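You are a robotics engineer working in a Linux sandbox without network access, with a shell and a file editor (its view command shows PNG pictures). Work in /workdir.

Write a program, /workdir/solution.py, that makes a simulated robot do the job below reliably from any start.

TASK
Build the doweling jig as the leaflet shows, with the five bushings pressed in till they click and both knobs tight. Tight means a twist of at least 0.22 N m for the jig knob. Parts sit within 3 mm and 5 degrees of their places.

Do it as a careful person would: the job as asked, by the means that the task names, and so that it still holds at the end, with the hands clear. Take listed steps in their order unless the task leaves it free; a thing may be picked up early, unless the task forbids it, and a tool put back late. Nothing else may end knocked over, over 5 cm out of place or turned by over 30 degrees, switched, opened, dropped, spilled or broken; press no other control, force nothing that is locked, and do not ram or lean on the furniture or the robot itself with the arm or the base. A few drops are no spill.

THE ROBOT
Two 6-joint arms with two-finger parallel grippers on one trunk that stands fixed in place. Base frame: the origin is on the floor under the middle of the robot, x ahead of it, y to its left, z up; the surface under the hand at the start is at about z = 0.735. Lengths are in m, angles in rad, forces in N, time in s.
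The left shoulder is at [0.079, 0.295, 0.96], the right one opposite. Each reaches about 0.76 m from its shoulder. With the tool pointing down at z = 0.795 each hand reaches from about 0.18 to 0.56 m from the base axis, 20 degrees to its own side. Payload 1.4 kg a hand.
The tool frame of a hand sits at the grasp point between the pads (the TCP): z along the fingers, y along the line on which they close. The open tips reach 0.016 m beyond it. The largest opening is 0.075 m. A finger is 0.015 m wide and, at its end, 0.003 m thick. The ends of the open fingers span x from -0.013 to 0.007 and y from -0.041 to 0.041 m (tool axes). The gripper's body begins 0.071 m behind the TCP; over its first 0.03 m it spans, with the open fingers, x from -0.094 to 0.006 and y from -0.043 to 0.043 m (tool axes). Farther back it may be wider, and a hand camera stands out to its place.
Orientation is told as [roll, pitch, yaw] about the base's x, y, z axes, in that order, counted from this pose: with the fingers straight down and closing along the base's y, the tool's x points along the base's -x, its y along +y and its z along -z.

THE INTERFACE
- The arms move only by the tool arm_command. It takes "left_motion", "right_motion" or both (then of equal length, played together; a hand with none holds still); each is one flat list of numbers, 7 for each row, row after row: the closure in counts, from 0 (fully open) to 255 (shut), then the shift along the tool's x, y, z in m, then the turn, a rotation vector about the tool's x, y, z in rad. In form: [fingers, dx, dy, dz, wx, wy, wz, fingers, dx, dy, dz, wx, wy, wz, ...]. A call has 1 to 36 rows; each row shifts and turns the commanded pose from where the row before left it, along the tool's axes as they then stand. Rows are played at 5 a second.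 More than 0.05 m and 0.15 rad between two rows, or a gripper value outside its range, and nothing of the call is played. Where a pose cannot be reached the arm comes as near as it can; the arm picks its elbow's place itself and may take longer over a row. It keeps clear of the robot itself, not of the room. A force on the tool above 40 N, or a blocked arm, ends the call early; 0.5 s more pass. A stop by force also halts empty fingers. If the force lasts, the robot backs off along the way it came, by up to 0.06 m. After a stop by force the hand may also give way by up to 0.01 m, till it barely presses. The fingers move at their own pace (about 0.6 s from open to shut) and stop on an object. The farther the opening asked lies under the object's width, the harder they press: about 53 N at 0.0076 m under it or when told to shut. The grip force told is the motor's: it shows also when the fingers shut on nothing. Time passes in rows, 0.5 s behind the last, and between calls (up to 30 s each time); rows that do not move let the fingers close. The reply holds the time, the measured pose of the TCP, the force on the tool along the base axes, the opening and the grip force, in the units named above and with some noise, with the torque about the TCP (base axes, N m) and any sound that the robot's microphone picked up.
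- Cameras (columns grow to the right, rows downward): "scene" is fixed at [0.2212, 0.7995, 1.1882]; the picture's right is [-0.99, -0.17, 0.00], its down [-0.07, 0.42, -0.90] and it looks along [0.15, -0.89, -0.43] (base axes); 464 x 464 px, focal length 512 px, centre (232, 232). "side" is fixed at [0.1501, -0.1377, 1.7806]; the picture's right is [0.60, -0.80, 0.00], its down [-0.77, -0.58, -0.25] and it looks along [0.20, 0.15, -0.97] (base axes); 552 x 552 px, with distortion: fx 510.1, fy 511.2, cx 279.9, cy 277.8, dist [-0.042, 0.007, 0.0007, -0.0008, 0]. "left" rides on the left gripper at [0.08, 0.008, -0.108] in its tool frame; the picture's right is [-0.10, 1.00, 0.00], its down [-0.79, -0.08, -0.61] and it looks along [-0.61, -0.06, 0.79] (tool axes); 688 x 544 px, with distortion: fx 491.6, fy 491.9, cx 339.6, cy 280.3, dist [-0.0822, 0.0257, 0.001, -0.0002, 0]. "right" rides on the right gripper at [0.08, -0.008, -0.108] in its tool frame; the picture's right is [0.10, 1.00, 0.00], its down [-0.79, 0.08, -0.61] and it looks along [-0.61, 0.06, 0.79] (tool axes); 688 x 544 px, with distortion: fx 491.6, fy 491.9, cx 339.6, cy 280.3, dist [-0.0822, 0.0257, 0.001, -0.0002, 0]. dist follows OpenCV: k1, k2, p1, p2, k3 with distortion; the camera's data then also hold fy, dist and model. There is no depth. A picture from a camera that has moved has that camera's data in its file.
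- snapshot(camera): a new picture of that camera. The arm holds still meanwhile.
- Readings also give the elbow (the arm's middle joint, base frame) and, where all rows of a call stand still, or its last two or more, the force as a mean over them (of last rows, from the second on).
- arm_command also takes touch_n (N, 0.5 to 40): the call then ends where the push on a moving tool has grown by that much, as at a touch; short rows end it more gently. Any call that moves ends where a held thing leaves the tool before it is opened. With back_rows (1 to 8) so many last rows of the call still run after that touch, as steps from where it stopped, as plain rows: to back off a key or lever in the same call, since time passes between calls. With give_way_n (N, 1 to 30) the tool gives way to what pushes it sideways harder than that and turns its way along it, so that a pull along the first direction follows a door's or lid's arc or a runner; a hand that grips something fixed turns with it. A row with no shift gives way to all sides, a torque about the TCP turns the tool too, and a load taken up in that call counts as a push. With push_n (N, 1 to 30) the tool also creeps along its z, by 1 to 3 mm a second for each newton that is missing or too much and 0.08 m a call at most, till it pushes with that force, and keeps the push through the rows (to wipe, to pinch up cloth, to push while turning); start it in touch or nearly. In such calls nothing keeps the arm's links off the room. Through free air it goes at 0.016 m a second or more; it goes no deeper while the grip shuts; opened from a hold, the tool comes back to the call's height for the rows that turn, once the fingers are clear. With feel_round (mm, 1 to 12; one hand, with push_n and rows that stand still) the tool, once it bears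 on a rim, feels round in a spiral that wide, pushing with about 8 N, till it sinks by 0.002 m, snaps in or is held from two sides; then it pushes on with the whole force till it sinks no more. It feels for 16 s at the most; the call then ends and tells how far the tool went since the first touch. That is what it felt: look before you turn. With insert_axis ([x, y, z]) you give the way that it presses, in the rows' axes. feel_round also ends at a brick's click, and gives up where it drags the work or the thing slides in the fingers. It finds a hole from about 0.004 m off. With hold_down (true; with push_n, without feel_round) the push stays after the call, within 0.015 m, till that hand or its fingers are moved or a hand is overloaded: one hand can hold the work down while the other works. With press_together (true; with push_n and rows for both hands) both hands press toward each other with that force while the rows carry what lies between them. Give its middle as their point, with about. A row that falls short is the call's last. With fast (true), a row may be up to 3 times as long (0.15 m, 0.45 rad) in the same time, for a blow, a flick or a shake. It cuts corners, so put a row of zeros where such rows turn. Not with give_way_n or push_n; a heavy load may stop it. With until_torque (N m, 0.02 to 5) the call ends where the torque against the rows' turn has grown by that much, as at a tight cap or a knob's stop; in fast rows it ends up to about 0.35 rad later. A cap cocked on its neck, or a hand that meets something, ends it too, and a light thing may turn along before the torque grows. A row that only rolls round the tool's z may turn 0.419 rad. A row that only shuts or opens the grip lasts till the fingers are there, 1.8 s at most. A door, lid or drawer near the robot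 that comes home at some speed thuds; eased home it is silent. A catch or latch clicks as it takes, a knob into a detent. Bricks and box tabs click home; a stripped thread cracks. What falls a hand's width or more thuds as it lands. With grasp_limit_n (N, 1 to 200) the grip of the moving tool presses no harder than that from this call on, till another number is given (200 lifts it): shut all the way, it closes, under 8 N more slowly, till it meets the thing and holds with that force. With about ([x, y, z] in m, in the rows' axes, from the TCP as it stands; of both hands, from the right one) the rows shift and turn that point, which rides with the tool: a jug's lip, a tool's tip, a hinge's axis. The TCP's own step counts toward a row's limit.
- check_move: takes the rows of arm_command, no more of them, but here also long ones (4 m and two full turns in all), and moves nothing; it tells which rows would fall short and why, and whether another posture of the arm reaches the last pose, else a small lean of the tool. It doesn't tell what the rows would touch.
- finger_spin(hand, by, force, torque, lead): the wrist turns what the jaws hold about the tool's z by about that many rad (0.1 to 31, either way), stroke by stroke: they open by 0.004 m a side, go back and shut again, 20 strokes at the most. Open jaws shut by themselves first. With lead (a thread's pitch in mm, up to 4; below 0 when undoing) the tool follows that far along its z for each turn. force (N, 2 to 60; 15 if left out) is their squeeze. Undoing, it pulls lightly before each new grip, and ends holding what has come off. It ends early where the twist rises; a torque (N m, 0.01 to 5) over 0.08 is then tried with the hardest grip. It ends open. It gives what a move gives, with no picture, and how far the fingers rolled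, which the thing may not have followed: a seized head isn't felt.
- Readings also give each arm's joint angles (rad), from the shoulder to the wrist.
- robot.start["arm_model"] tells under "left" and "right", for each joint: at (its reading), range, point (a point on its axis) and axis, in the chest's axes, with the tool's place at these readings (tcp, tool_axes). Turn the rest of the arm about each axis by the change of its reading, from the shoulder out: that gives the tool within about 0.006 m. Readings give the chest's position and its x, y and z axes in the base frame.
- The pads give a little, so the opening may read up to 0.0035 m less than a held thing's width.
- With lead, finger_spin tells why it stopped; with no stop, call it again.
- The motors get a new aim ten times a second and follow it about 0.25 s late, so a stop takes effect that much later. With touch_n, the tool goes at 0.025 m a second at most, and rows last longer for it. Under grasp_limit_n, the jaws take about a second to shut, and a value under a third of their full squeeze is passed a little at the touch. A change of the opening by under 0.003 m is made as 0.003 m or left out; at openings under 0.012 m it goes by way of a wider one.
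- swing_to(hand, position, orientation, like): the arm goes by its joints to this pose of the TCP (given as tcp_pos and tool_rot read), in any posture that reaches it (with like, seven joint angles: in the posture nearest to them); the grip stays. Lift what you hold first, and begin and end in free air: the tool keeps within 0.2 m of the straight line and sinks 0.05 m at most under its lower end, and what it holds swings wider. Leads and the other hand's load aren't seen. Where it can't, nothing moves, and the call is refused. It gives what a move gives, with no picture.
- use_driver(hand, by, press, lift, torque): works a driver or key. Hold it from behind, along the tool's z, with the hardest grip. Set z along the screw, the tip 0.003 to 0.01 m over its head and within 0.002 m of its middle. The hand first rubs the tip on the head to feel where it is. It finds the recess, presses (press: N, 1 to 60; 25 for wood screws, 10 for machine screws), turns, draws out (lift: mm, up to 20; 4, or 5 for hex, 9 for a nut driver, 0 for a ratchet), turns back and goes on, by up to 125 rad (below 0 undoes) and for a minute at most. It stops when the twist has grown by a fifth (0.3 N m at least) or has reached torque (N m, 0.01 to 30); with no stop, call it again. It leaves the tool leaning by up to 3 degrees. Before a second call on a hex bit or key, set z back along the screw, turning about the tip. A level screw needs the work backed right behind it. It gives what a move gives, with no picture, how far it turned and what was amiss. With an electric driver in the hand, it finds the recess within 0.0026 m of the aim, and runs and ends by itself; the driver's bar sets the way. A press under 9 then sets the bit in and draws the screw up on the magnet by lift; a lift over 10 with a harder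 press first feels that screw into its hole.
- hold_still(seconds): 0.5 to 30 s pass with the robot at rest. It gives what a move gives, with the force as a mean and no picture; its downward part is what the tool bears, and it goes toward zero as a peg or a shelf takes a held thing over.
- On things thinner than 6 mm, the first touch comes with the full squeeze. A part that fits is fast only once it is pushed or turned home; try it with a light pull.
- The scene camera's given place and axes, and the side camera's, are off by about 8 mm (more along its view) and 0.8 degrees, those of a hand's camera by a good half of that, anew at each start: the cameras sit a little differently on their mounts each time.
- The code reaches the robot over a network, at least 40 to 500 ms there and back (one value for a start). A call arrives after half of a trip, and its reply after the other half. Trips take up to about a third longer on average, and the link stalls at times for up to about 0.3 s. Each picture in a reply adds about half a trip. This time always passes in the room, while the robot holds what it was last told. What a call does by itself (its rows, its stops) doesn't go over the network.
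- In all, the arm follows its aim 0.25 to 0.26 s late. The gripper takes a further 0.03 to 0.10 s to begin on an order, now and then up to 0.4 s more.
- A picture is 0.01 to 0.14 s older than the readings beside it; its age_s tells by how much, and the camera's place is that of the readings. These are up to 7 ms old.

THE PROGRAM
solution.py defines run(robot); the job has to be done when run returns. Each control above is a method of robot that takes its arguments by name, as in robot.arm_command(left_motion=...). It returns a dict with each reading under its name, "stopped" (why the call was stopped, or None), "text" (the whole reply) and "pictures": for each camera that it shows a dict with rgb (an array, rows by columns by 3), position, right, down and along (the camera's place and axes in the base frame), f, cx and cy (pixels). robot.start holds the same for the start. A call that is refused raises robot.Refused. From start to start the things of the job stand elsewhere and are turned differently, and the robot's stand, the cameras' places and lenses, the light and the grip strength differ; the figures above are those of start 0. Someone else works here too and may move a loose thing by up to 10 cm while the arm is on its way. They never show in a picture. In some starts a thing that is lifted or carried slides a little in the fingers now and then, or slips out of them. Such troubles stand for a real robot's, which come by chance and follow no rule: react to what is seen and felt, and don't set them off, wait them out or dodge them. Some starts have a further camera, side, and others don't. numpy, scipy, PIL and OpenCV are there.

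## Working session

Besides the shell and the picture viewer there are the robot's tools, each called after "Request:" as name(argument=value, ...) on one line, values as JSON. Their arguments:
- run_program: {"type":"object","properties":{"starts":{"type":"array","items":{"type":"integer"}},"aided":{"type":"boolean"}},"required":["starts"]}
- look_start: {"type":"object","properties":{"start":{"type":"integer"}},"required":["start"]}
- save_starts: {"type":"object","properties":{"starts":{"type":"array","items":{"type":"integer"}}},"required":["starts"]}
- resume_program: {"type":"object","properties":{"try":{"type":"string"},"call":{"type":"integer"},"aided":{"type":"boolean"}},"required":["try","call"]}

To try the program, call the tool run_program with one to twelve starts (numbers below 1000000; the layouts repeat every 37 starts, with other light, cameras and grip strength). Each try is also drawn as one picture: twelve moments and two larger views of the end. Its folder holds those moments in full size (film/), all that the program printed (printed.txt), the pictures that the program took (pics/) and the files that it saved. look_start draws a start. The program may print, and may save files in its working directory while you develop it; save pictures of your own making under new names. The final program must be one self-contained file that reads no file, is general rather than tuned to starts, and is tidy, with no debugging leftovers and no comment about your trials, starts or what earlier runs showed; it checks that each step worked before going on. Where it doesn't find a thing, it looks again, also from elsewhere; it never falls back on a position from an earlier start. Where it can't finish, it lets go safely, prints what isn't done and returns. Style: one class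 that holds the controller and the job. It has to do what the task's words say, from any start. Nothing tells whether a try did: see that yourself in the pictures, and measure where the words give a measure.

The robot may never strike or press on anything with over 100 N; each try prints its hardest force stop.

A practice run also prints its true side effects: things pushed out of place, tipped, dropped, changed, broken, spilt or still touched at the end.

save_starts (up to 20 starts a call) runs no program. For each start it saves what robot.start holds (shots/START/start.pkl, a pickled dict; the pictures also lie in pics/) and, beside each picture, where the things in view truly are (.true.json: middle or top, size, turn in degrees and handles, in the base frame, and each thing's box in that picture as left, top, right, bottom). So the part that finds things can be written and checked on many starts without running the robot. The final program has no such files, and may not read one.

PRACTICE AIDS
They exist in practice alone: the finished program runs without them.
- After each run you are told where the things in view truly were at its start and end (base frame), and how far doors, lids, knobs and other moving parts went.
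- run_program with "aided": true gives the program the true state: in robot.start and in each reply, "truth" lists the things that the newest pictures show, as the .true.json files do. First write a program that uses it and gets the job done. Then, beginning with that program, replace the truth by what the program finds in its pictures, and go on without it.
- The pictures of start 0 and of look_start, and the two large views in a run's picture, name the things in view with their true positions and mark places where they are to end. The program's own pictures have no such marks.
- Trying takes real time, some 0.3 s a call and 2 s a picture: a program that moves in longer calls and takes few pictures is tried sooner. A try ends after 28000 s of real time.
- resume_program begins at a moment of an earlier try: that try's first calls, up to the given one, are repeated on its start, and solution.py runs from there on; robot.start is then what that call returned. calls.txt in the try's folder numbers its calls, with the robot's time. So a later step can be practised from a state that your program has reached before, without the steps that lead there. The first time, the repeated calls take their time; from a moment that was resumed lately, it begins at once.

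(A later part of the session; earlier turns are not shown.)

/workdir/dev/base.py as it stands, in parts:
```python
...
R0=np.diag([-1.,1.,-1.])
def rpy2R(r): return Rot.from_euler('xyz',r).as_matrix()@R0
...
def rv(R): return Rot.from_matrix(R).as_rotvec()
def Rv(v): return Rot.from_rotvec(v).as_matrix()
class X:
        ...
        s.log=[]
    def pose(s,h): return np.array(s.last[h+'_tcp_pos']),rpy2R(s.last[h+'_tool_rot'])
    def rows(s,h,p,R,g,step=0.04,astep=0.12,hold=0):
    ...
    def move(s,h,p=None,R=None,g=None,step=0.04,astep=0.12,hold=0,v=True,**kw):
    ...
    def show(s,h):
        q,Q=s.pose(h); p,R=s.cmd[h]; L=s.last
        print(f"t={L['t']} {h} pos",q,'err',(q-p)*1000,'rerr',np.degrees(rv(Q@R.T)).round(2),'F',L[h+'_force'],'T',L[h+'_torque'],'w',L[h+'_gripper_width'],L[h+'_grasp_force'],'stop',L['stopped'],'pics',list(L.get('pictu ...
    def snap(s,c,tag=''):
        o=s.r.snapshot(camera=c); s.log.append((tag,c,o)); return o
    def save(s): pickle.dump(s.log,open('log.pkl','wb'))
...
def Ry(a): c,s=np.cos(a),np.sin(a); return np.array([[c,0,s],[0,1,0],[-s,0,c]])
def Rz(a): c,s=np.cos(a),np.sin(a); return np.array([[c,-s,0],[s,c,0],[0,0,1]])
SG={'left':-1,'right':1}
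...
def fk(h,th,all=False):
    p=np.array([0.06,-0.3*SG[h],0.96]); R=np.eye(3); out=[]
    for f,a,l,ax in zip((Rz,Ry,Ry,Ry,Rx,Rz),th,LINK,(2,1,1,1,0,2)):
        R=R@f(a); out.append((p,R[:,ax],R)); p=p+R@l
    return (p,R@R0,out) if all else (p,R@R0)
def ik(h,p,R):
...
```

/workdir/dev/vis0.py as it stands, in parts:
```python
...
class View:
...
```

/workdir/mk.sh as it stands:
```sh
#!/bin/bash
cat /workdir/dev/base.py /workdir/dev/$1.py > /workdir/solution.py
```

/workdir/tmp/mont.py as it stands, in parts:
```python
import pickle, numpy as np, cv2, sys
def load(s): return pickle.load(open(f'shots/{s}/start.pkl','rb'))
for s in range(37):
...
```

View /workdir/tmp/m.png

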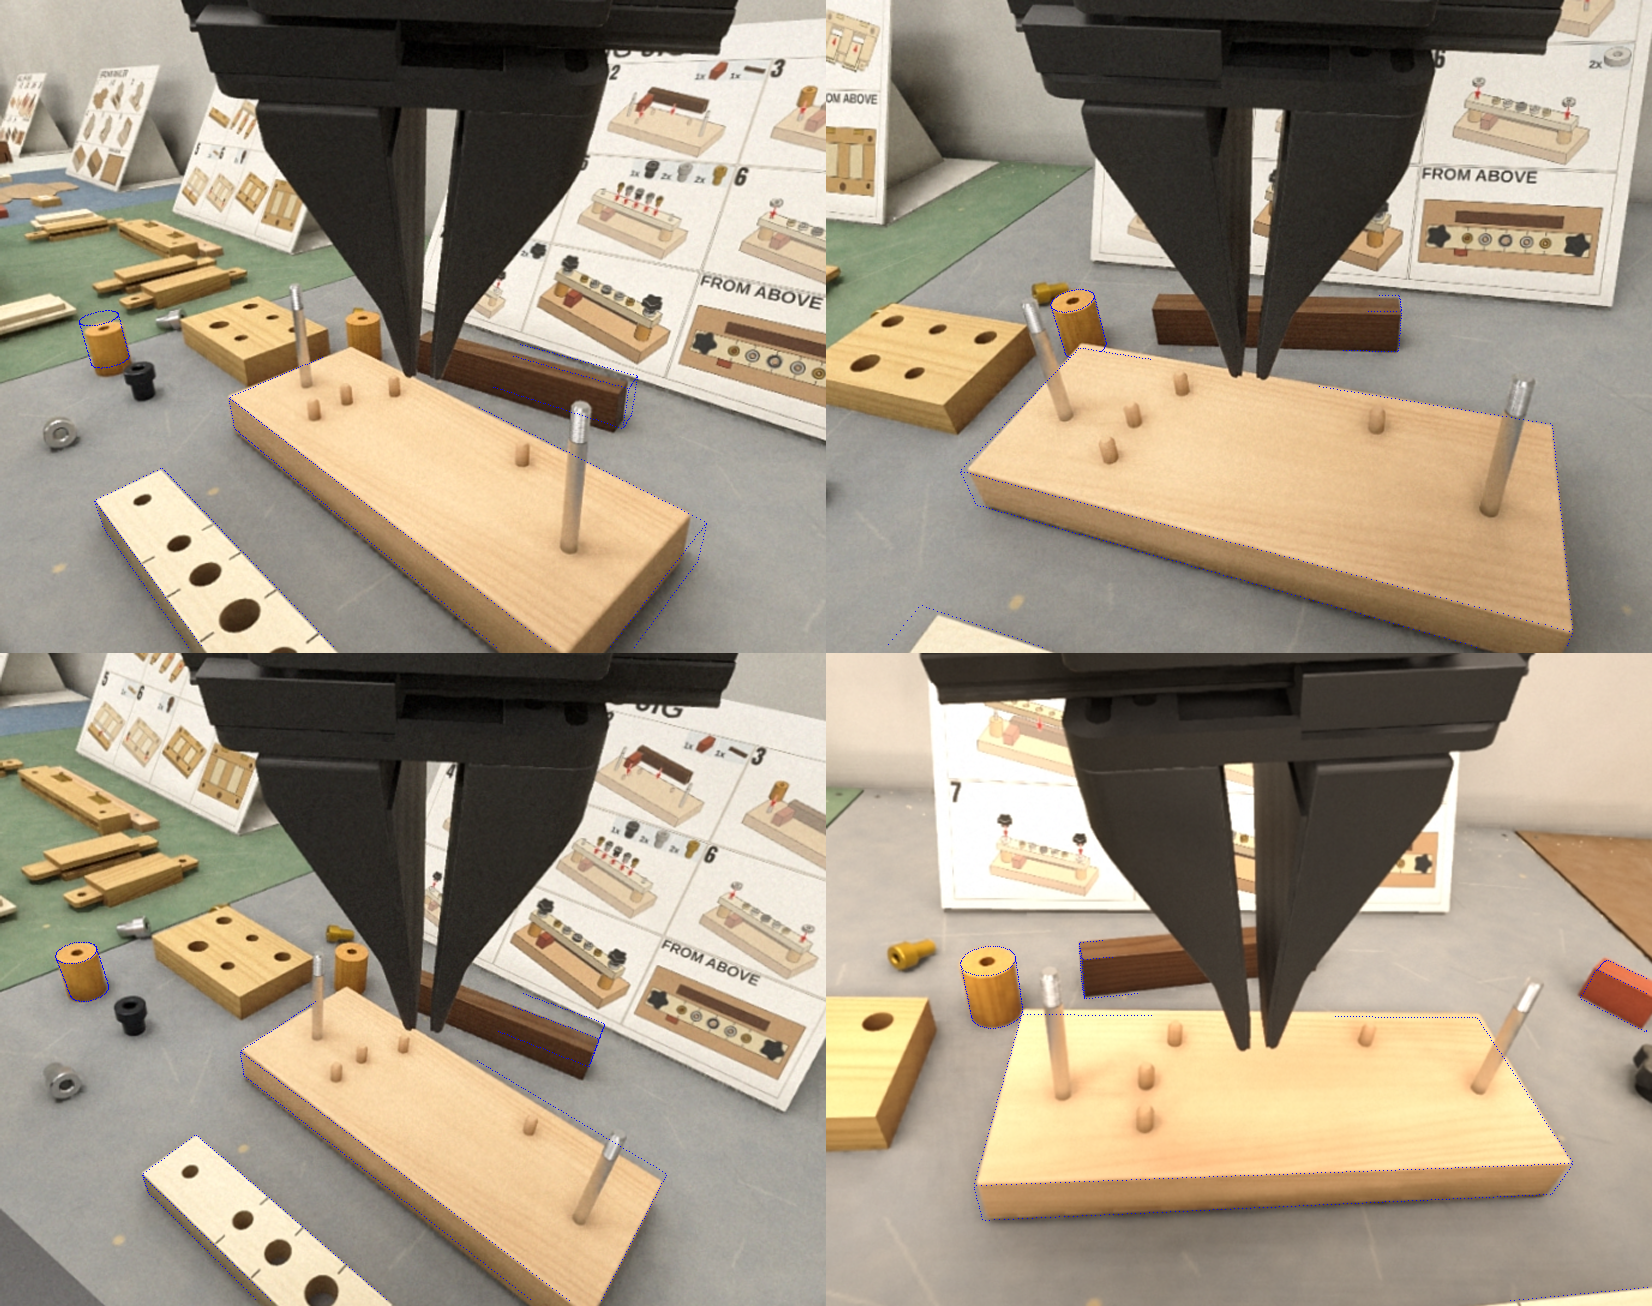

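```bash
cd /workdir; cat > tmp/sfm.py <<'E'
import sys; sys.path.insert(0,'dev')
from vis0 import *
import scipy.sparse as sp, scipy.sparse.linalg as spl
run=sys.argv[1]
L=[l for l in pickle.load(open(f'runs/{run}/log.pkl','rb')) if l['tag']=='bed']
V=[View(l['pic']) for l in L]
sift=cv2.SIFT_create(contrastThreshold=0.012)
m=np.full((544,688),255,np.uint8); cv2.fillPoly(m,[np.array([[290,205],[390,205],[520,400],[640,544],[40,544],[160,400]])],0)
F=[]
for v in V:
    k,d=sift.detectAndCompute(cv2.cvtColor(v.rgb,cv2.COLOR_RGB2GRAY),m); d=np.sqrt(d/(d.sum(1,keepdims=True)+1e-6))
    F.append((np.array([p.pt for p in k])-0.25,d.astype(np.float32)))
print([len(f[0]) for f in F])
par={}
def find(a):
    while par.setdefault(a,a)!=a: a=par[a]
    return a
K=V[0].K
def rays(v,uv): d=np.c_[(uv-K[:2,2])/[K[0,0],K[1,1]],np.ones(len(uv))]@v.R.T; return d/np.linalg.norm(d,axis=1,keepdims=True)
for i in range(len(V)):
    for j in range(i):
        D=np.sqrt(np.maximum(2-2*F[i][1]@F[j][1].T,0)); a=D.argmin(1); s=np.partition(D,1,axis=1); ok=(s[:,0]<0.75*s[:,1])&(D.argmin(0)[a]==np.arange(len(a)))
        ii=np.where(ok)[0]; jj=a[ii]
        if len(ii)<20: continue
        E,inl=cv2.findEssentialMat(F[i][0][ii],F[j][0][jj],K,cv2.RANSAC,0.999,0.8)
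        if inl is None or inl.sum()<20: continue
        for p,q in zip(ii[inl[:,0]>0],jj[inl[:,0]>0]): par[find((i,p))]=find((j,q))
tr={}
for a in list(par): tr.setdefault(find(a),[]).append(a)
obs=[];Xs=[]
for t in tr.values():
    if len(t)<3 or len(set(a for a,b in t))<len(t): continue
    A=np.zeros((3,3));b=np.zeros(3)
    for i,p in t:
        d=rays(V[i],F[i][0][p:p+1])[0]; M=np.eye(3)-np.outer(d,d); A+=M; b+=M@V[i].C
    if np.linalg.eigvalsh(A)[0]<0.02: continue
    x=np.linalg.solve(A,b)
    if min((x-V[i].C)@V[i].R[:,2] for i,p in t)<0.1: continue
    for i,p in t: obs.append((i,len(Xs),*F[i][0][p]))
    Xs.append(x)
obs=np.array(obs); ci=obs[:,0].astype(int); pi=obs[:,1].astype(int); uv=obs[:,2:]; Xs=np.array(Xs); N=len(V)
print(len(Xs),len(obs),np.bincount(ci))
C=np.array([v.C for v in V]); R=np.array([v.R for v in V]); C0=C.copy(); R0_=R.copy()
for it,sc in enumerate([30,20,10,10,5,5,3,2,2,1,1,1,.6,.6,.6,.6,.6]):
    c=np.einsum('ni,nij->nj',Xs[pi]-C[ci],R[ci]); f=K[0,0]; r=uv-(c[:,:2]/c[:,2:]*[K[0,0],K[1,1]]+K[:2,2])
    w=np.sqrt(1/(1+(r**2).sum(1)/sc**2))
    G=np.zeros((len(c),2,3)); G[:,0,0]=G[:,1,1]=f/c[:,2]; G[:,:,2]=-f*c[:,:2]/c[:,2:]**2; G=np.einsum('nak,njk->naj',G,R[ci])*w[:,None,None]
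    Jc=-np.concatenate([G,np.cross((Xs[pi]-C[ci])[:,None],G)],2)
    rows=np.arange(2*len(c)).reshape(-1,2,1)
    J=sp.coo_matrix((np.concatenate([Jc,G],2).ravel(),(np.broadcast_to(rows,(len(c),2,9)).ravel(),np.broadcast_to(np.c_[ci[:,None]*6+np.arange(6),6*N+pi[:,None]*3+np.arange(3)][:,None],(len(c),2,9)).ravel())),shape=(2*len(c),6*N+3*len(Xs))).tocsr()
    pw=np.r_[np.tile([1/0.02**2]*3+[1/0.1**2]*3,N),np.full(3*len(Xs),10.)]*0.3
    pr=np.r_[np.c_[C0-C,[rv(a@b.T) for a,b in zip(R0_,R)]].ravel(),np.zeros(3*len(Xs))]
    d=spl.spsolve((J.T@J+sp.diags(pw)).tocsc(),J.T@(r*w[:,None]).ravel()+pw*pr)
    dc=d[:6*N].reshape(-1,6); C+=dc[:,:3]; R=Rv(dc[:,3:])@R; Xs+=d[6*N:].reshape(-1,3)
print('median',np.median(np.linalg.norm(r,axis=1)))
S=(J.T@J+sp.diags(pw)).tocsc()
pickle.dump((C,R,Xs,ci,pi,uv,np.linalg.norm(r,axis=1)),open(f'tmp/sfm_{run}.pkl','wb'))
E
time python3 tmp/sfm.py 005_start6; python3 tmp/sfm.py 005_start43
cat > tmp/fit.py <<'E'
import sys; sys.path.insert(0,'dev')
from vis0 import *
from scipy.optimize import least_squares
run=sys.argv[1]
L=[l for l in pickle.load(open(f'runs/{run}/log.pkl','rb')) if l['tag']=='bed']
C,R,Xs,ci,pi,uv,r=pickle.load(open(f'tmp/sfm_{run}.pkl','rb'))
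cnt=np.bincount(ci[r<1],minlength=len(L))
TH=[];MO=[]
for l in L:
    h=l['hand']; Rt=rpy2R(l['rpy']); TH.append(ik(h,np.array(l['p']),Rt)); P=l['pic']; Rc=np.array([P['right'],P['down'],P['along']]).T
    MO.append((Rt.T@(P['position']-l['p']),Rt.T@Rc))
mount={h:(np.median([m[0] for m,l in zip(MO,L) if l['hand']==h],0),Rot.from_matrix([m[1] for m,l in zip(MO,L) if l['hand']==h]).mean().as_matrix()) for h in SG}
print(mount)
for m,l in list(zip(MO,L))[:6]: print((m[0]-mount[l['hand']][0])*1e3,np.degrees(rv(m[1]@mount[l['hand']][1].T)),l['pic']['age_s'])
def grav(h,th):
    p,Rt,J=fk(h,th,True); pts=[(J[1][0]+J[2][0])/2,(J[2][0]+J[3][0])/2,J[3][0],J[4][0],p-Rt[:,2]*0.11-Rt[:,0]*0.044]; ms=[1.2,1.0,0.45,0.4,0.7]
    return np.array([sum(m*np.cross(q-J[j][0],[0,0,-9.81])@J[j][1] for k,(q,m) in enumerate(zip(pts,ms)) if k+1>=j) for j in range(6)])
G=np.array([grav(l['hand'],t) for l,t in zip(L,TH)])
def model(x,i):
    h=L[i]['hand']; y=x[7+24*(h=='left'):][:24]
    p,Rt=fk(h,TH[i]+y[:6]+use[0]*y[12:18]*G[i]+use[1]*y[18:24]*np.tanh(G[i]/0.1))
    return p+Rt@(mount[h][0]+y[6:9]),Rt@Rv(y[9:12])@mount[h][1]
def res(x):
    o=[]
    for i in range(len(L)):
        c,Rc=model(x,i); Q=Rv(x[3:6]); c2=Q@(C[i]-[0.4,0,0.8])*(1+x[6])+[0.4,0,0.8]+x[:3]
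        o.append(np.r_[(c2-c)*1e3,np.degrees(rv(Q@R[i]@Rc.T))*6]*(cnt[i]>40))
    return np.r_[np.ravel(o),x[7:]/np.tile([0.05]*6+[0.005]*3+[0.008]*3+[0.02]*12,2)]
for use in((0,0),(1,0),(1,1)):
    s=least_squares(res,np.zeros(55),loss='soft_l1'); e=s.fun[:6*len(L)].reshape(-1,6)
    print(use,'rms mm',e[cnt>40,:3].std(0),'deg',e[cnt>40,3:].std(0)/6,'gauge',s.x[:7])
    for k in(7,31): y=s.x[k:k+24]; print(' dq',np.degrees(y[:6]).round(2),'mount',(y[6:9]*1e3).round(1),np.degrees(y[9:12]).round(2),'c',np.degrees(y[12:18]).round(2),'b',np.degrees(y[18:]).round(2))
for i in range(len(L)):
    if len(sys.argv)>2: print(i,cnt[i],e[i,:3].round(1),(e[i,3:]/6).round(2),G[i].round(2))
E
python3 tmp/fit.py 005_start6 v;python3 tmp/fit.py 005_start43 | tail -9
```

```text
[1109, 2060, 1350, 1856, 983, 946, 1384, 1444, 1656, 1338, 1123, 1472, 1490, 1541, 1664, 1434, 1312, 972, 1512, 1681, 1063, 1370, 1824, 2057, 857, 1476, 481, 513, 526, 532, 667, 709, 533, 760, 1029, 561, 916, 620, 505, 957, 776, 560]
1102 5982 [109 256 129 267  37  74 148 189 214 181  60 192 175 175 241 144  34  69 178 255 132 128 229 304  65 264  28 117  21 124  29  83 113 198 160 109 150  87 132
 116 198  68]
median 0.2641988993876048
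[697, 1662, 896, 1490, 585, 669, 922, 1150, 1239, 880, 732, 1028, 1170, 1346, 1104, 1078, 787, 556, 1094, 1154, 688, 840, 1498, 1537, 681, 1273, 437, 533, 574, 602, 568, 807, 543, 760, 1227, 628, 1170, 547, 561, 1001, 709, 574]
1078 5700 [110 247 105 259  30  63 120 226 200 170  60 172 185 166 226 158  40  62 158 261 117 109 231 301 100 262  24 101  14 101  27  72 102 175 168  98 182  65 109
 129 153  42]
median 0.276952488475829
{'left': (array([ 0.0792,  0.0083, -0.1082]), array([[-0.0976, -0.787 , -0.6092],
       [ 0.9952, -0.0771, -0.0597],
       [ 0.    , -0.6122,  0.7907]])), 'right': (array([ 0.0806, -0.0076, -0.1072]), array([[ 0.0974, -0.7869, -0.6093],
       [ 0.9952,  0.077 ,  0.0597],
       [-0.    , -0.6122,  0.7907]]))}
[ 0.1681 -0.9736 -0.2557] [-0.062  -0.0134 -0.0575] 0.098
[ 0.5744  0.5056 -0.2897] [ 0.0322 -0.0199  0.0581] 0.093
[ 0.0983 -0.7385  0.1431] [0.0066 0.017  0.0453] 0.103
[ 0.0172  0.7924 -0.261 ] [ 0.0371  0.0091 -0.007 ] 0.089
[-1.0852  1.0905 -0.2014] [ 0.0012  0.0422 -0.0169] 0.09
[-0.2267 -0.8087  0.474 ] [ 0.0093  0.0088 -0.0101] 0.111
(0, 0) rms mm [0.674  0.5825 0.6055] deg [0.1083 0.122  0.1172] gauge [ 0.0093  0.0163 -0.0022  0.0045 -0.0259  0.0212  0.0222]
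 dq [ 2.64  0.45 -0.02 -2.51 -1.72  0.79] mount [ 5.5  0.8 -7.5] [-0.33  0.08 -0.04] c [ 0. -0.  0. -0.  0. -0.] b [-0. -0. -0.  0. -0. -0.]
 dq [ 1.42  1.28  0.44  1.72  1.71 -2.11] mount [-1.1  1.2 -0.6] [-0.21 -0.2   0.02] c [0. 0. 0. 0. 0. 0.] b [0. 0. 0. 0. 0. 0.]
(1, 0) rms mm [0.5422 0.5022 0.3227] deg [0.0675 0.0741 0.1215] gauge [ 0.0072  0.0142 -0.0056  0.0005 -0.0182  0.0205  0.0228]
 dq [ 2.53  0.2   0.48 -2.19 -1.68  0.86] mount [ 5.8  0.4 -6.2] [-0.33  0.02 -0.03] c [ 0.    0.06 -0.1   1.08  2.62 -0.  ] b [-0. -0.  0.  0. -0. -0.]
 dq [ 1.32  1.75  0.23  1.56  1.28 -1.94] mount [-1.2  1.4 -0.1] [-0.15 -0.22  0.01] c [-0.   -0.02  0.04  0.12  0.54  0.  ] b [0. 0. 0. 0. 0. 0.]
(1, 1) rms mm [0.5352 0.5015 0.3224] deg [0.0638 0.0649 0.1226] gauge [ 0.007   0.0142 -0.0062  0.0001 -0.0173  0.0204  0.0225]
 dq [ 2.55  0.22  0.04 -2.17 -1.66  0.84] mount [ 5.8  0.4 -6. ] [-0.31  0.   -0.03] c [ 0.    0.06 -0.02  0.38  0.35  0.  ] b [0.   0.03 0.01 0.18 0.36 0.  ]
 dq [ 1.34  1.5   0.21  1.43  1.22 -1.95] mount [-1.3  1.5  0.3] [-0.14 -0.24  0.01] c [-0.   -0.02  0.04  0.13 -0.03  0.  ] b [0.   0.22 0.03 0.11 0.12 0.  ]
0 88 [-0.3 -0.6 -0.2] [ 0.07 -0.05  0.04] [ 0.    4.29  5.27  0.27 -0.04 -0.  ]
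1 215 [-0.2 -0.4  0.3] [-0.07  0.03  0.08] [ 0.    1.89  5.39  0.42 -0.12  0.  ]
2 103 [ 0.5 -0.5  0.4] [ 0.01  0.06 -0.08] [ 0.    8.58  4.9  -0.13  0.09 -0.  ]
3 239 [ 0.5 -0.1  0.3] [-0.02  0.    0.13] [ 0.    3.72  5.24  0.18 -0.09 -0.  ]
4 31 [-0. -0. -0.] [ 0. -0. -0.] [ 0.    8.22  4.99 -0.06  0.02 -0.  ]
5 55 [ 0.  -0.6 -0. ] [ 0.11 -0.02  0.18] [ 0.    9.72  4.8  -0.24 -0.07  0.  ]
6 117 [ 0.2  0.2 -0. ] [-0.13  0.17 -0.13] [ 0.    7.87  4.94 -0.01  0.03  0.  ]
7 163 [0.1 0.9 0.4] [-0.07  0.05  0.08] [ 0.    6.32  5.11  0.04 -0.03  0.  ]
8 188 [-0.2  0.3 -0.1] [-0.02 -0.02  0.15] [ 0.    3.25  5.38  0.33 -0.05  0.  ]
9 147 [ 0.4 -0.1  0.1] [ 0.11 -0.07 -0.07] [ 0.    8.43  4.89 -0.18  0.11  0.  ]
10 46 [-0.1 -0.   0. ] [0.07 0.11 0.03] [ 0.    7.47  4.93  0.04 -0.06  0.  ]
11 170 [-0.2 -0.1 -0. ] [ 0.01 -0.05  0.13] [ 0.    5.69  4.98  0.15 -0.12 -0.  ]
12 140 [ 0.1  0.1 -0.4] [ 0.04  0.04 -0.17] [ 0.    4.65  5.16  0.31 -0.01  0.  ]
13 130 [ 0.   0.3 -0. ] [ 0.06  0.09 -0.13] [0.   3.51 5.09 0.27 0.17 0.  ]
14 203 [-0.3  0.  -0.1] [0.02 0.02 0.09] [ 0.    6.43  5.04 -0.03 -0.1  -0.  ]
15 121 [-0.3 -0.5  0.3] [-0.    0.01 -0.21] [ 0.    6.26  5.03  0.12 -0.08  0.  ]
16 25 [0. 0. 0.] [0. 0. 0.] [ 0.    5.74  4.94  0.19 -0.11 -0.  ]
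17 54 [-0.3  0.3  0.3] [-0.1   0.09  0.12] [ 0.    7.9   4.94 -0.04 -0.06  0.  ]
18 148 [ 0.2 -0.1 -0.2] [ 0.08 -0.03 -0.15] [ 0.    4.82  5.23  0.21 -0.01  0.  ]
19 209 [ 0.2 -0.1 -0.4] [ 0.04 -0.02 -0.12] [ 0.    6.3   4.96  0.08  0.12 -0.  ]
20 108 [ 0.2  0.2 -0.3] [-0.11 -0.06 -0.12] [0.   6.01 5.08 0.04 0.1  0.  ]
21 106 [-0.9  0.7 -0.3] [-0.06 -0.07  0.21] [ 0.    9.2   4.87 -0.17  0.06 -0.  ]
22 194 [-0.1  0.  -0.1] [-0.09 -0.09  0.11] [ 0.    3.77  5.1   0.26 -0.15 -0.  ]
23 262 [ 0.4 -0.   0.2] [ 0.08  0.04 -0.12] [ 0.    2.66  5.34  0.29  0.04 -0.  ]
24 48 [-0.1  0.3 -0. ] [ 0.01 -0.1   0.11] [ 0.    8.77  4.88 -0.18 -0.11  0.  ]
25 218 [-0.3  0.2  0. ] [ 0.03  0.08 -0.22] [0.   4.43 5.27 0.24 0.   0.  ]
26 27 [ 0. -0.  0.] [ 0. -0.  0.] [ 0.    9.82  5.41  0.35 -0.03 -0.  ]
27 85 [-0.1  0.8 -0.4] [-0.   -0.09  0.1 ] [ 0.    9.46  5.23  0.26 -0.01 -0.  ]
28 18 [-0. -0.  0.] [ 0. -0. -0.] [ 0.    9.01  5.38  0.44  0.03 -0.  ]
29 106 [-0.1  0.7 -0.4] [-0.05 -0.02 -0.02] [ 0.    7.68  5.47  0.4  -0.06  0.  ]
30 28 [ 0. -0.  0.] [-0. -0. -0.] [ 0.    9.77  5.34  0.27  0.11 -0.  ]
31 69 [ 1.9  1.3 -0.2] [-0.09  0.01  0.13] [ 0.   11.19  5.3   0.23  0.1   0.  ]
32 93 [ 0.6  0.1 -0.3] [-0.03  0.01  0.09] [ 0.    9.41  5.41  0.36 -0.02 -0.  ]
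33 162 [-0.7 -0.4  0.5] [-0.02 -0.03 -0.16] [ 0.   10.98  5.34  0.27  0.02  0.  ]
34 130 [ 0.3 -0.1  0.3] [-0.01  0.09  0.08] [ 0.    7.57  5.41  0.43 -0.07 -0.  ]
35 89 [ 0.9 -0.6 -0.4] [0.04 0.04 0.04] [ 0.   10.72  5.23  0.15 -0.16 -0.  ]
36 121 [-1.3 -0.2 -0. ] [-0.02 -0.03 -0.15] [ 0.    8.31  5.38  0.32 -0.06 -0.  ]
37 72 [ 0.7 -0.1  0.5] [ 0.07  0.08 -0.1 ] [ 0.   11.87  5.22  0.17  0.08  0.  ]
38 114 [-0.3 -0.3 -0.5] [ 0.07  0.05 -0.01] [ 0.    9.77  5.28  0.24 -0.08  0.  ]
39 95 [-0.6 -1.1  1. ] [ 0.11  0.01 -0.11] [0.   9.16 5.41 0.34 0.05 0.  ]
40 153 [0.  0.7 0.2] [-0.   -0.11  0.15] [ 0.   11.07  5.19  0.23  0.03  0.  ]
41 56 [-0.6 -0.9 -0.2] [-0.03 -0.02 -0.05] [ 0.   10.67  5.26  0.21  0.04 -0.  ]
(0, 0) rms mm [0.6681 0.8477 2.2437] deg [0.5999 0.6562 0.1067] gauge [ 0.0105  0.0122 -0.0048  0.0037 -0.0306  0.0212  0.0049]
 dq [ 2.07 -0.14  0.25 -2.5  -1.68  1.17] mount [ 0.1 -0.7  3.9] [ 0.28  0.16 -0.01] c [-0. -0.  0.  0.  0.  0.] b [ 0.  0.  0. -0.  0.  0.]
 dq [ 1.32  2.07 -1.55  2.79  2.04 -2.49] mount [2.2 1.4 3.6] [ 0.18 -0.46  0.03] c [0. 0. 0. 0. 0. 0.] b [0. 0. 0. 0. 0. 0.]
(1, 0) rms mm [0.5916 0.7132 2.2223] deg [0.5956 0.6432 0.1052] gauge [ 0.0088  0.0114 -0.0064 -0.0001 -0.0234  0.0209  0.0112]
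 dq [ 2.02 -0.4   0.92 -1.94 -1.67  1.22] mount [ 1.2 -1.1  3.3] [ 0.27  0.16 -0.01] c [-0.    0.06 -0.2   1.13  1.91  0.  ] b [-0. -0. -0. -0.  0.  0.]
 dq [ 1.29  1.64  0.19  2.43  1.58 -2.38] mount [2.9 1.5 2.8] [ 0.19 -0.46  0.02] c [-0.    0.05 -0.35  1.64 -0.12  0.  ] b [0. 0. 0. 0. 0. 0.]
(1, 1) rms mm [0.6092 0.7111 2.2668] deg [0.5934 0.6435 0.107 ] gauge [ 0.0084  0.0113 -0.0075 -0.0012 -0.0213  0.021   0.0112]
 dq [ 2.03 -0.27  0.41 -1.9  -1.65  1.21] mount [ 1.2 -1.2  3.5] [ 0.29  0.14 -0.01] c [ 0.    0.07 -0.11  0.35 -0.08 -0.  ] b [-0.   -0.04  0.06  0.21  0.36 -0.  ]
 dq [ 1.31  1.42  0.25  1.92  1.48 -2.37] mount [2.8 1.6 3.1] [ 0.21 -0.45  0.02] c [ 0.    0.05 -0.34  1.52 -0.24 -0.  ] b [0.   0.21 0.04 0.45 0.04 0.  ]
real	2m6.338s
user	2m52.960s
sys	0m3.471s
```

```bash
cd /workdir; cat > dev/e3.py <<'E'
def run(robot):
    x=X(robot)
    x.move('left',[0.40,0.20,0.97],[0,-0.3,0],v=False); x.move('right',[0.40,-0.25,0.97],[0,-0.3,0],v=False)
    for g in(0,128,255):
        for h in SG: x.move(h,g=g,hold=3); x.snap(h,'fing%d'%g)
    # one hand seen by the other
    x.move('right',[0.40,-0.05,0.90],[0,0,0],g=0,v=False)
    x.move('left',[0.40,0.16,0.93],Rz(-np.pi/2)@Ry(-0.75)@R0,g=0,hold=2); x.snap('left','other'); x.log[-1]['o']=x.pose('right')
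    x.move('right',[0.40,-0.05,0.90],[0,0,1.2],g=0,hold=2);  x.snap('left','other'); x.log[-1]['o']=x.pose('right')
    x.move('right',[0.40,-0.07,0.90],[0,0,-0.8],g=0,hold=2);  x.snap('left','other'); x.log[-1]['o']=x.pose('right')
    x.move('right',[0.40,-0.15,0.90],[0,0,0],g=0,hold=2);  x.snap('left','other'); x.log[-1]['o']=x.pose('right')
    x.move('left',[0.25,0.42,0.95],[0,0,0],v=False)
    print('small moves')
    for ax in range(3):
        for sgn in(1,-1):
            p0=x.pose('right')[0]; o=[]
            for k in range(7):
                x.move('right',x.cmd['right'][0]+np.eye(3)[ax]*0.001*sgn,v=False,hold=1); o.append((x.pose('right')[0]-p0)*1000)
            print(ax,sgn,np.round(o,1).T.tolist())
    print('settle')
    x.move('right',[0.42,-0.2,0.88])
    for k in range(4): x.last=robot.hold_still(seconds=0.5); x.show('right')
    def chk(p,R):
        p0,Ra=x.cmd['right']; rows=x.rows('right',np.array(p),R,0)
        return robot.check_move(right_motion=[float(v) for r in rows for v in r])
    o=chk([0.2,-0.3,0.76],R0); print({k:v for k,v in o.items() if k!='truth'})
    o=chk([0.3,-0.3,0.76],R0); print({k:v for k,v in o.items() if k!='truth'})
    for xx in(0.26,0.24,0.22,0.2,0.18):
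        for yaw in(0,1.5,-1.5):
            print(xx,yaw,chk([xx,-0.3,0.755],rpy2R([0,0,yaw]))['text'][:200].replace('\n',' | '))
    x.save()
E
./mk.sh e3
```

```text
(no output)
```

Request:
run_program(starts=[3], aided=true)

```text
start 3: the program ran to its end; ended at 91 s after 88 calls; force stops 0; side effects: none; picture: runs/006_start3/film.png
truly, at the start (base frame, m): jig bed middle [0.582, -0.09, 0.79], turned -97.0 degrees; jig fence middle [0.683, -0.102, 0.751], turned -96.0 degrees; jig stop middle [0.69, -0.32, 0.749], turned -162.0 degrees; guide bar middle [0.424, -0.109, 0.745], turned 69.0 degrees; turned spacer middle [0.521, 0.197, 0.755], turned 164.0 degrees; thick jig washer middle [0.443, -0.294, 0.739], turned -137.0 degrees; turned spacer middle [0.488, 0.276, 0.755], turned 32.0 degrees; thick jig washer middle [0.365, -0.305, 0.739], turned 50.0 degrees; small drill bushing middle [0.478, 0.136, 0.743], turned -145.0 degrees; medium drill bushing middle [0.5, 0.084, 0.744], turned -94.0 degrees; large drill bushing middle [0.725, 0.097, 0.748], turned -112.0 degrees; medium drill bushing middle [0.718, -0.223, 0.744], turned -29.0 degrees; small drill bushing middle [0.582, 0.203, 0.743], turned 95.0 degrees; jig knob middle [0.554, -0.291, 0.748], turned 177.0 degrees; jig knob middle [0.494, -0.392, 0.748], turned 39.0 degrees; raised panel middle [0.516, 0.41, 0.746], turned -93.0 degrees
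truly, at the end (base frame, m): jig bed middle [0.582, -0.09, 0.79], turned -97.0 degrees; jig fence middle [0.683, -0.102, 0.751], turned -96.0 degrees; jig stop middle [0.69, -0.32, 0.749], turned -162.0 degrees; guide bar middle [0.424, -0.109, 0.745], turned 69.0 degrees; turned spacer middle [0.521, 0.197, 0.755], turned 164.0 degrees; thick jig washer middle [0.443, -0.294, 0.739], turned -137.0 degrees; turned spacer middle [0.488, 0.276, 0.755], turned 32.0 degrees; thick jig washer middle [0.365, -0.305, 0.739], turned 50.0 degrees; small drill bushing middle [0.478, 0.136, 0.743], turned -145.0 degrees; medium drill bushing middle [0.5, 0.084, 0.744], turned -94.0 degrees; large drill bushing middle [0.725, 0.097, 0.748], turned -112.0 degrees; medium drill bushing middle [0.718, -0.223, 0.744], turned -29.0 degrees; small drill bushing middle [0.582, 0.203, 0.743], turned 95.0 degrees; jig knob middle [0.554, -0.291, 0.748], turned 177.0 degrees; jig knob middle [0.494, -0.392, 0.748], turned 39.0 degrees; raised panel middle [0.516, 0.41, 0.746], turned -93.0 degrees
1, 0.01, -0.01] w 0.0746 0.2 stop None pics []
{'stopped': None, 'text': "right hand would fall short: row 7 (row 7: the arm would meet the robot's body; short by 0.005 m and 0.0 rad; no clear posture reaches the last pose from here; it does with the tool turned by [-0.192, 0.192, 0.0] rad about the base axes)", 'right hand would fall short': "row 7 (row 7: the arm would meet the robot's body; short by 0.005 m and 0.0 rad; no clear posture reaches the last pose from here; it does with the tool turned by [-0.192, 0.192, 0.0] rad about the base axes)", 'pictures': {}}
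{'stopped': None, 'text': 'every row is in reach', 'every row is in reach': '', 'pictures': {}}
0.26 0 every row is in reach
0.26 1.5 every row is in reach
0.26 -1.5 every row is in reach
0.24 0 every row is in reach
0.24 1.5 every row is in reach
0.24 -1.5 every row is in reach
0.22 0 every row is in reach
0.22 1.5 right hand would fall short: row 13 (row 13: the arm would meet the robot's body; short by 0.008 m and 0.052 rad; no clear posture reaches the last pose from here; it does with the tool turned by [-0.
0.22 -1.5 right hand would fall short: row 13 (row 13: the arm would meet the robot's body; short by 0.008 m and 0.052 rad; no clear posture reaches the last pose from here; it does with the tool turned by [-0.
0.2 0 right hand would fall short: row 7 (row 7: the arm would meet the robot's body; short by 0.005 m and 0.0 rad; no clear posture reaches the last pose from here; it does with the tool turned by [-0.192,
0.2 1.5 right hand would fall short: row 12, 13 (row 12: the arm would meet the robot's body; short by 0.012 m and 0.07 rad; no clear posture reaches the last pose from here; it does with the tool turned by [
0.2 -1.5 right hand would fall short: row 12, 13 (row 12: the arm would meet the robot's body; short by 0.011 m and 0.052 rad; no clear posture reaches the last pose from here; it does with the tool turned by 
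0.18 0 right hand would fall short: row 8 (row 8: the arm would meet the robot's body; short by 0.029 m and 0.0 rad; no clear posture reaches the last pose from here; it does with the tool turned by [-0.192,
0.18 1.5 right hand would fall short: row 11, 12, 13 (row 11: the arm would meet the robot's body; short by 0.009 m and 0.052 rad; no clear posture reaches the last pose from here)
0.18 -1.5 right hand would fall short: row 11, 12, 13 (row 11: the arm would meet the robot's body; short by 0.008 m and 0.035 rad; no clear posture reaches the last pose from here)
```

```bash
cd /workdir; R=$(ls -d runs/* | tail -1); echo $R; cut -c1-330 $R/printed.txt | sed -n 11,40p; python3 - <<E
import pickle,cv2,numpy as np
L=pickle.load(open('$R/log.pkl','rb'))
ims=[l['pic']['rgb'][::-1,::-1,::-1] for l in L if l['tag']=='other']
cv2.imwrite('tmp/m.png',np.vstack([np.hstack(ims[:2]),np.hstack(ims[2:])]))
E
```

```text
runs/006_start3
small moves
0 1 [[0.3, 0.3, 1.3, 3.1, 4.3, 4.4, 5.9], [-0.1, -0.2, 0.1, 1.0, 0.2, 0.2, 0.6], [-0.1, -0.1, 1.0, 1.9, 1.9, 1.9, 2.0]]
0 -1 [[0.0, -0.2, -2.6, -3.4, -3.4, -4.6, -5.7], [0.1, 0.5, -0.5, -0.5, -0.7, -0.9, -1.4], [0.0, 0.0, -1.8, -2.8, -2.7, -3.0, -2.4]]
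1 1 [[-1.3, -1.4, -1.7, -0.9, -1.3, -1.5, -1.6], [0.2, 0.6, 1.7, 2.8, 3.7, 4.8, 5.8], [0.1, -0.1, -0.1, 0.8, 0.4, 1.3, 1.2]]
1 -1 [[-0.1, 0.4, 0.8, 0.8, 1.1, 1.5, 0.7], [0.1, -0.6, -1.0, -1.0, -1.3, -2.0, -3.6], [0.0, 0.0, -0.1, -0.1, -0.2, 0.0, -1.2]]
2 1 [[-0.1, 0.1, -0.3, -0.2, -0.9, -1.2, -1.5], [0.0, -0.9, -1.1, -1.2, -1.9, -1.6, -2.0], [0.1, 0.1, 0.3, 0.3, 1.5, 2.5, 3.4]]
2 -1 [[0.0, 0.4, 0.5, 1.5, 1.4, 1.4, 1.4], [0.0, 0.5, 0.4, 0.6, 0.5, 0.8, 0.8], [0.0, 0.4, 0.3, -0.3, -0.8, -2.4, -2.4]]
settle
t=83.3 right pos [ 0.42   -0.1994  0.8816] err [0.  0.6 1.6] rerr [-0.   -0.29 -0.11] F [0.1, 0.0, 1.6] T [-0.03, 0.01, -0.04] w 0.0746 0.0 stop None pics []
t=84.5 right pos [ 0.4199 -0.2002  0.8817] err [-0.1 -0.2  1.7] rerr [-0.   -0.29 -0.29] F [-1.0, 0.3, 1.1] T [0.02, 0.0, 0.01] w 0.0746 0.1 stop None pics []
t=85.6 right pos [ 0.4199 -0.2002  0.8816] err [-0.1 -0.2  1.6] rerr [-0.   -0.29 -0.29] F [0.6, 0.0, 0.1] T [0.02, -0.02, -0.04] w 0.0746 0.0 stop None pics []
t=86.8 right pos [ 0.4199 -0.2002  0.8816] err [-0.1 -0.2  1.6] rerr [-0.   -0.29 -0.29] F [0.0, 0.3, 0.2] T [0.0, 0.0, 0.0] w 0.0746 0.1 stop None pics []
t=88.0 right pos [ 0.4198 -0.2002  0.8816] err [-0.2 -0.2  1.6] rerr [-0.   -0.17 -0.29] F [-0.5, 1.0, 0.5] T [0.01, 0.01, -0.01] w 0.0746 0.2 stop None pics []
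{'stopped': None, 'text': "right hand would fall short: row 7 (row 7: the arm would meet the robot's body; short by 0.005 m and 0.0 rad; no clear posture reaches the last pose from here; it does with the tool turned by [-0.192, 0.192, 0.0] rad about the base axes)", 'right hand would fall short': "row 7 (row 7: the arm would mee
{'stopped': None, 'text': 'every row is in reach', 'every row is in reach': '', 'pictures': {}}
0.26 0 every row is in reach
0.26 1.5 every row is in reach
0.26 -1.5 every row is in reach
0.24 0 every row is in reach
0.24 1.5 every row is in reach
0.24 -1.5 every row is in reach
0.22 0 every row is in reach
0.22 1.5 right hand would fall short: row 13 (row 13: the arm would meet the robot's body; short by 0.008 m and 0.052 rad; no clear posture reaches the last pose from here; it does with the tool turned by [-0.
0.22 -1.5 right hand would fall short: row 13 (row 13: the arm would meet the robot's body; short by 0.008 m and 0.052 rad; no clear posture reaches the last pose from here; it does with the tool turned by [-0.
0.2 0 right hand would fall short: row 7 (row 7: the arm would meet the robot's body; short by 0.005 m and 0.0 rad; no clear posture reaches the last pose from here; it does with the tool turned by [-0.192,
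0.2 1.5 right hand would fall short: row 12, 13 (row 12: the arm would meet the robot's body; short by 0.012 m and 0.07 rad; no clear posture reaches the last pose from here; it does with the tool turned by [
0.2 -1.5 right hand would fall short: row 12, 13 (row 12: the arm would meet the robot's body; short by 0.011 m and 0.052 rad; no clear posture reaches the last pose from here; it does with the tool turned by 
0.18 0 right hand would fall short: row 8 (row 8: the arm would meet the robot's body; short by 0.029 m and 0.0 rad; no clear posture reaches the last pose from here; it does with the tool turned by [-0.192,
0.18 1.5 right hand would fall short: row 11, 12, 13 (row 11: the arm would meet the robot's body; short by 0.009 m and 0.052 rad; no clear posture reaches the last pose from here)
0.18 -1.5 right hand would fall short: row 11, 12, 13 (row 11: the arm would meet the robot's body; short by 0.008 m and 0.035 rad; no clear posture reaches the last pose from here)
```

View /workdir/tmp/m.png

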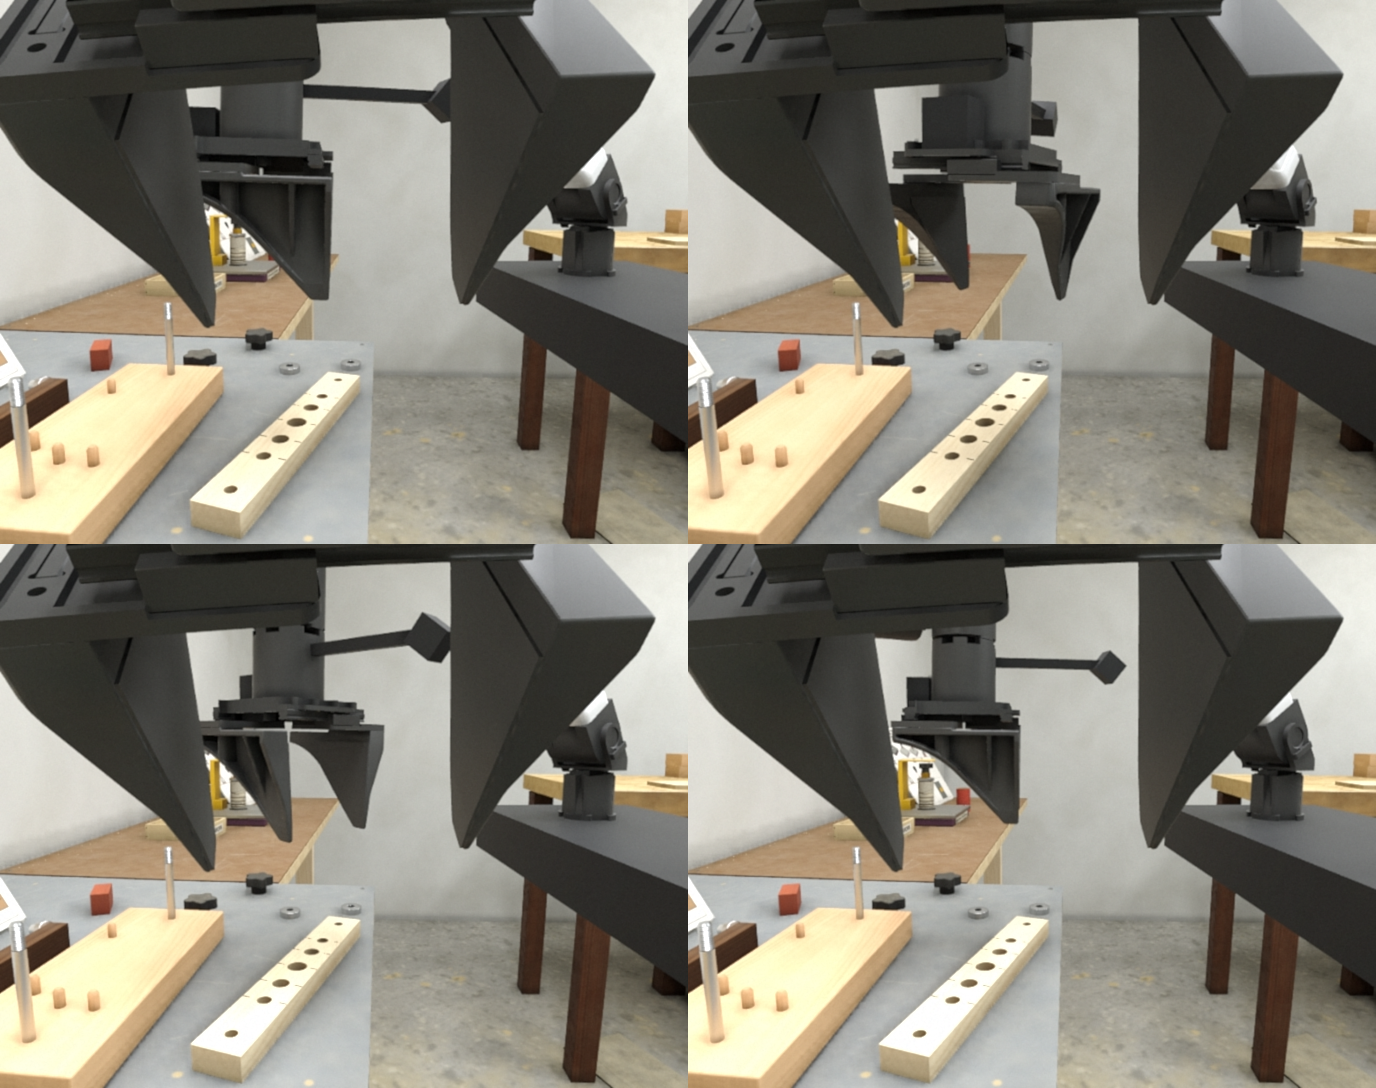

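```bash
cd /workdir; cat > tmp/t.py <<'E'
import sys; sys.path.insert(0,'dev')
from vis0 import *
L=pickle.load(open('runs/006_start3/log.pkl','rb'))
ims=[]
for l in L[:6]:
    v=View(l['pic']); print(l['hand'],l['w'])
    im=(255*(v.rgb/255.)**0.6).astype(np.uint8)[...,::-1].copy()
    for u in range(0,688,50): cv2.line(im,(u,0),(u,6),(255,0,255)); cv2.putText(im,str(u),(u,18),0,0.35,(255,0,255))
    for u in range(0,544,50): cv2.line(im,(0,u),(6,u),(255,0,255)); cv2.putText(im,str(u),(8,u+4),0,0.35,(255,0,255))
    ims.append(im)
cv2.imwrite('tmp/m.png',np.vstack([np.hstack(ims[i:i+2]) for i in (0,2,4)]))
for h in SG:
    o=[]
    for s in range(37):
        d=pickle.load(open(f'shots/{s}/start.pkl','rb')); m=d['arm_model'][h]; Rt=np.array(m['tool_axes']).T; P=d['pictures'][h]
        Ch=np.array(d['chest axes']).T; Rt=Ch@Rt
        o.append(np.r_[Rt.T@(P['position']-d[h+'_tcp_pos'])*1e3,np.degrees(rv(Rt.T@np.array([P['right'],P['down'],P['along']]).T))])
    print(h,np.mean(o,0),np.std(o,0))
E
python3 tmp/t.py
```

```text
left 0.0749
right 0.0749
left 0.037
right 0.037
left 0.0
right 0.0
left [  79.8535    8.0148 -108.361   -28.4416  -31.3733   91.7781] [0.5765 0.572  0.1735 0.0426 0.0542 0.0641]
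right [  79.8712   -8.0232 -107.036   -30.5675  -27.727    81.1094] [0.661  0.6899 0.2036 0.0449 0.0508 0.0668]
```

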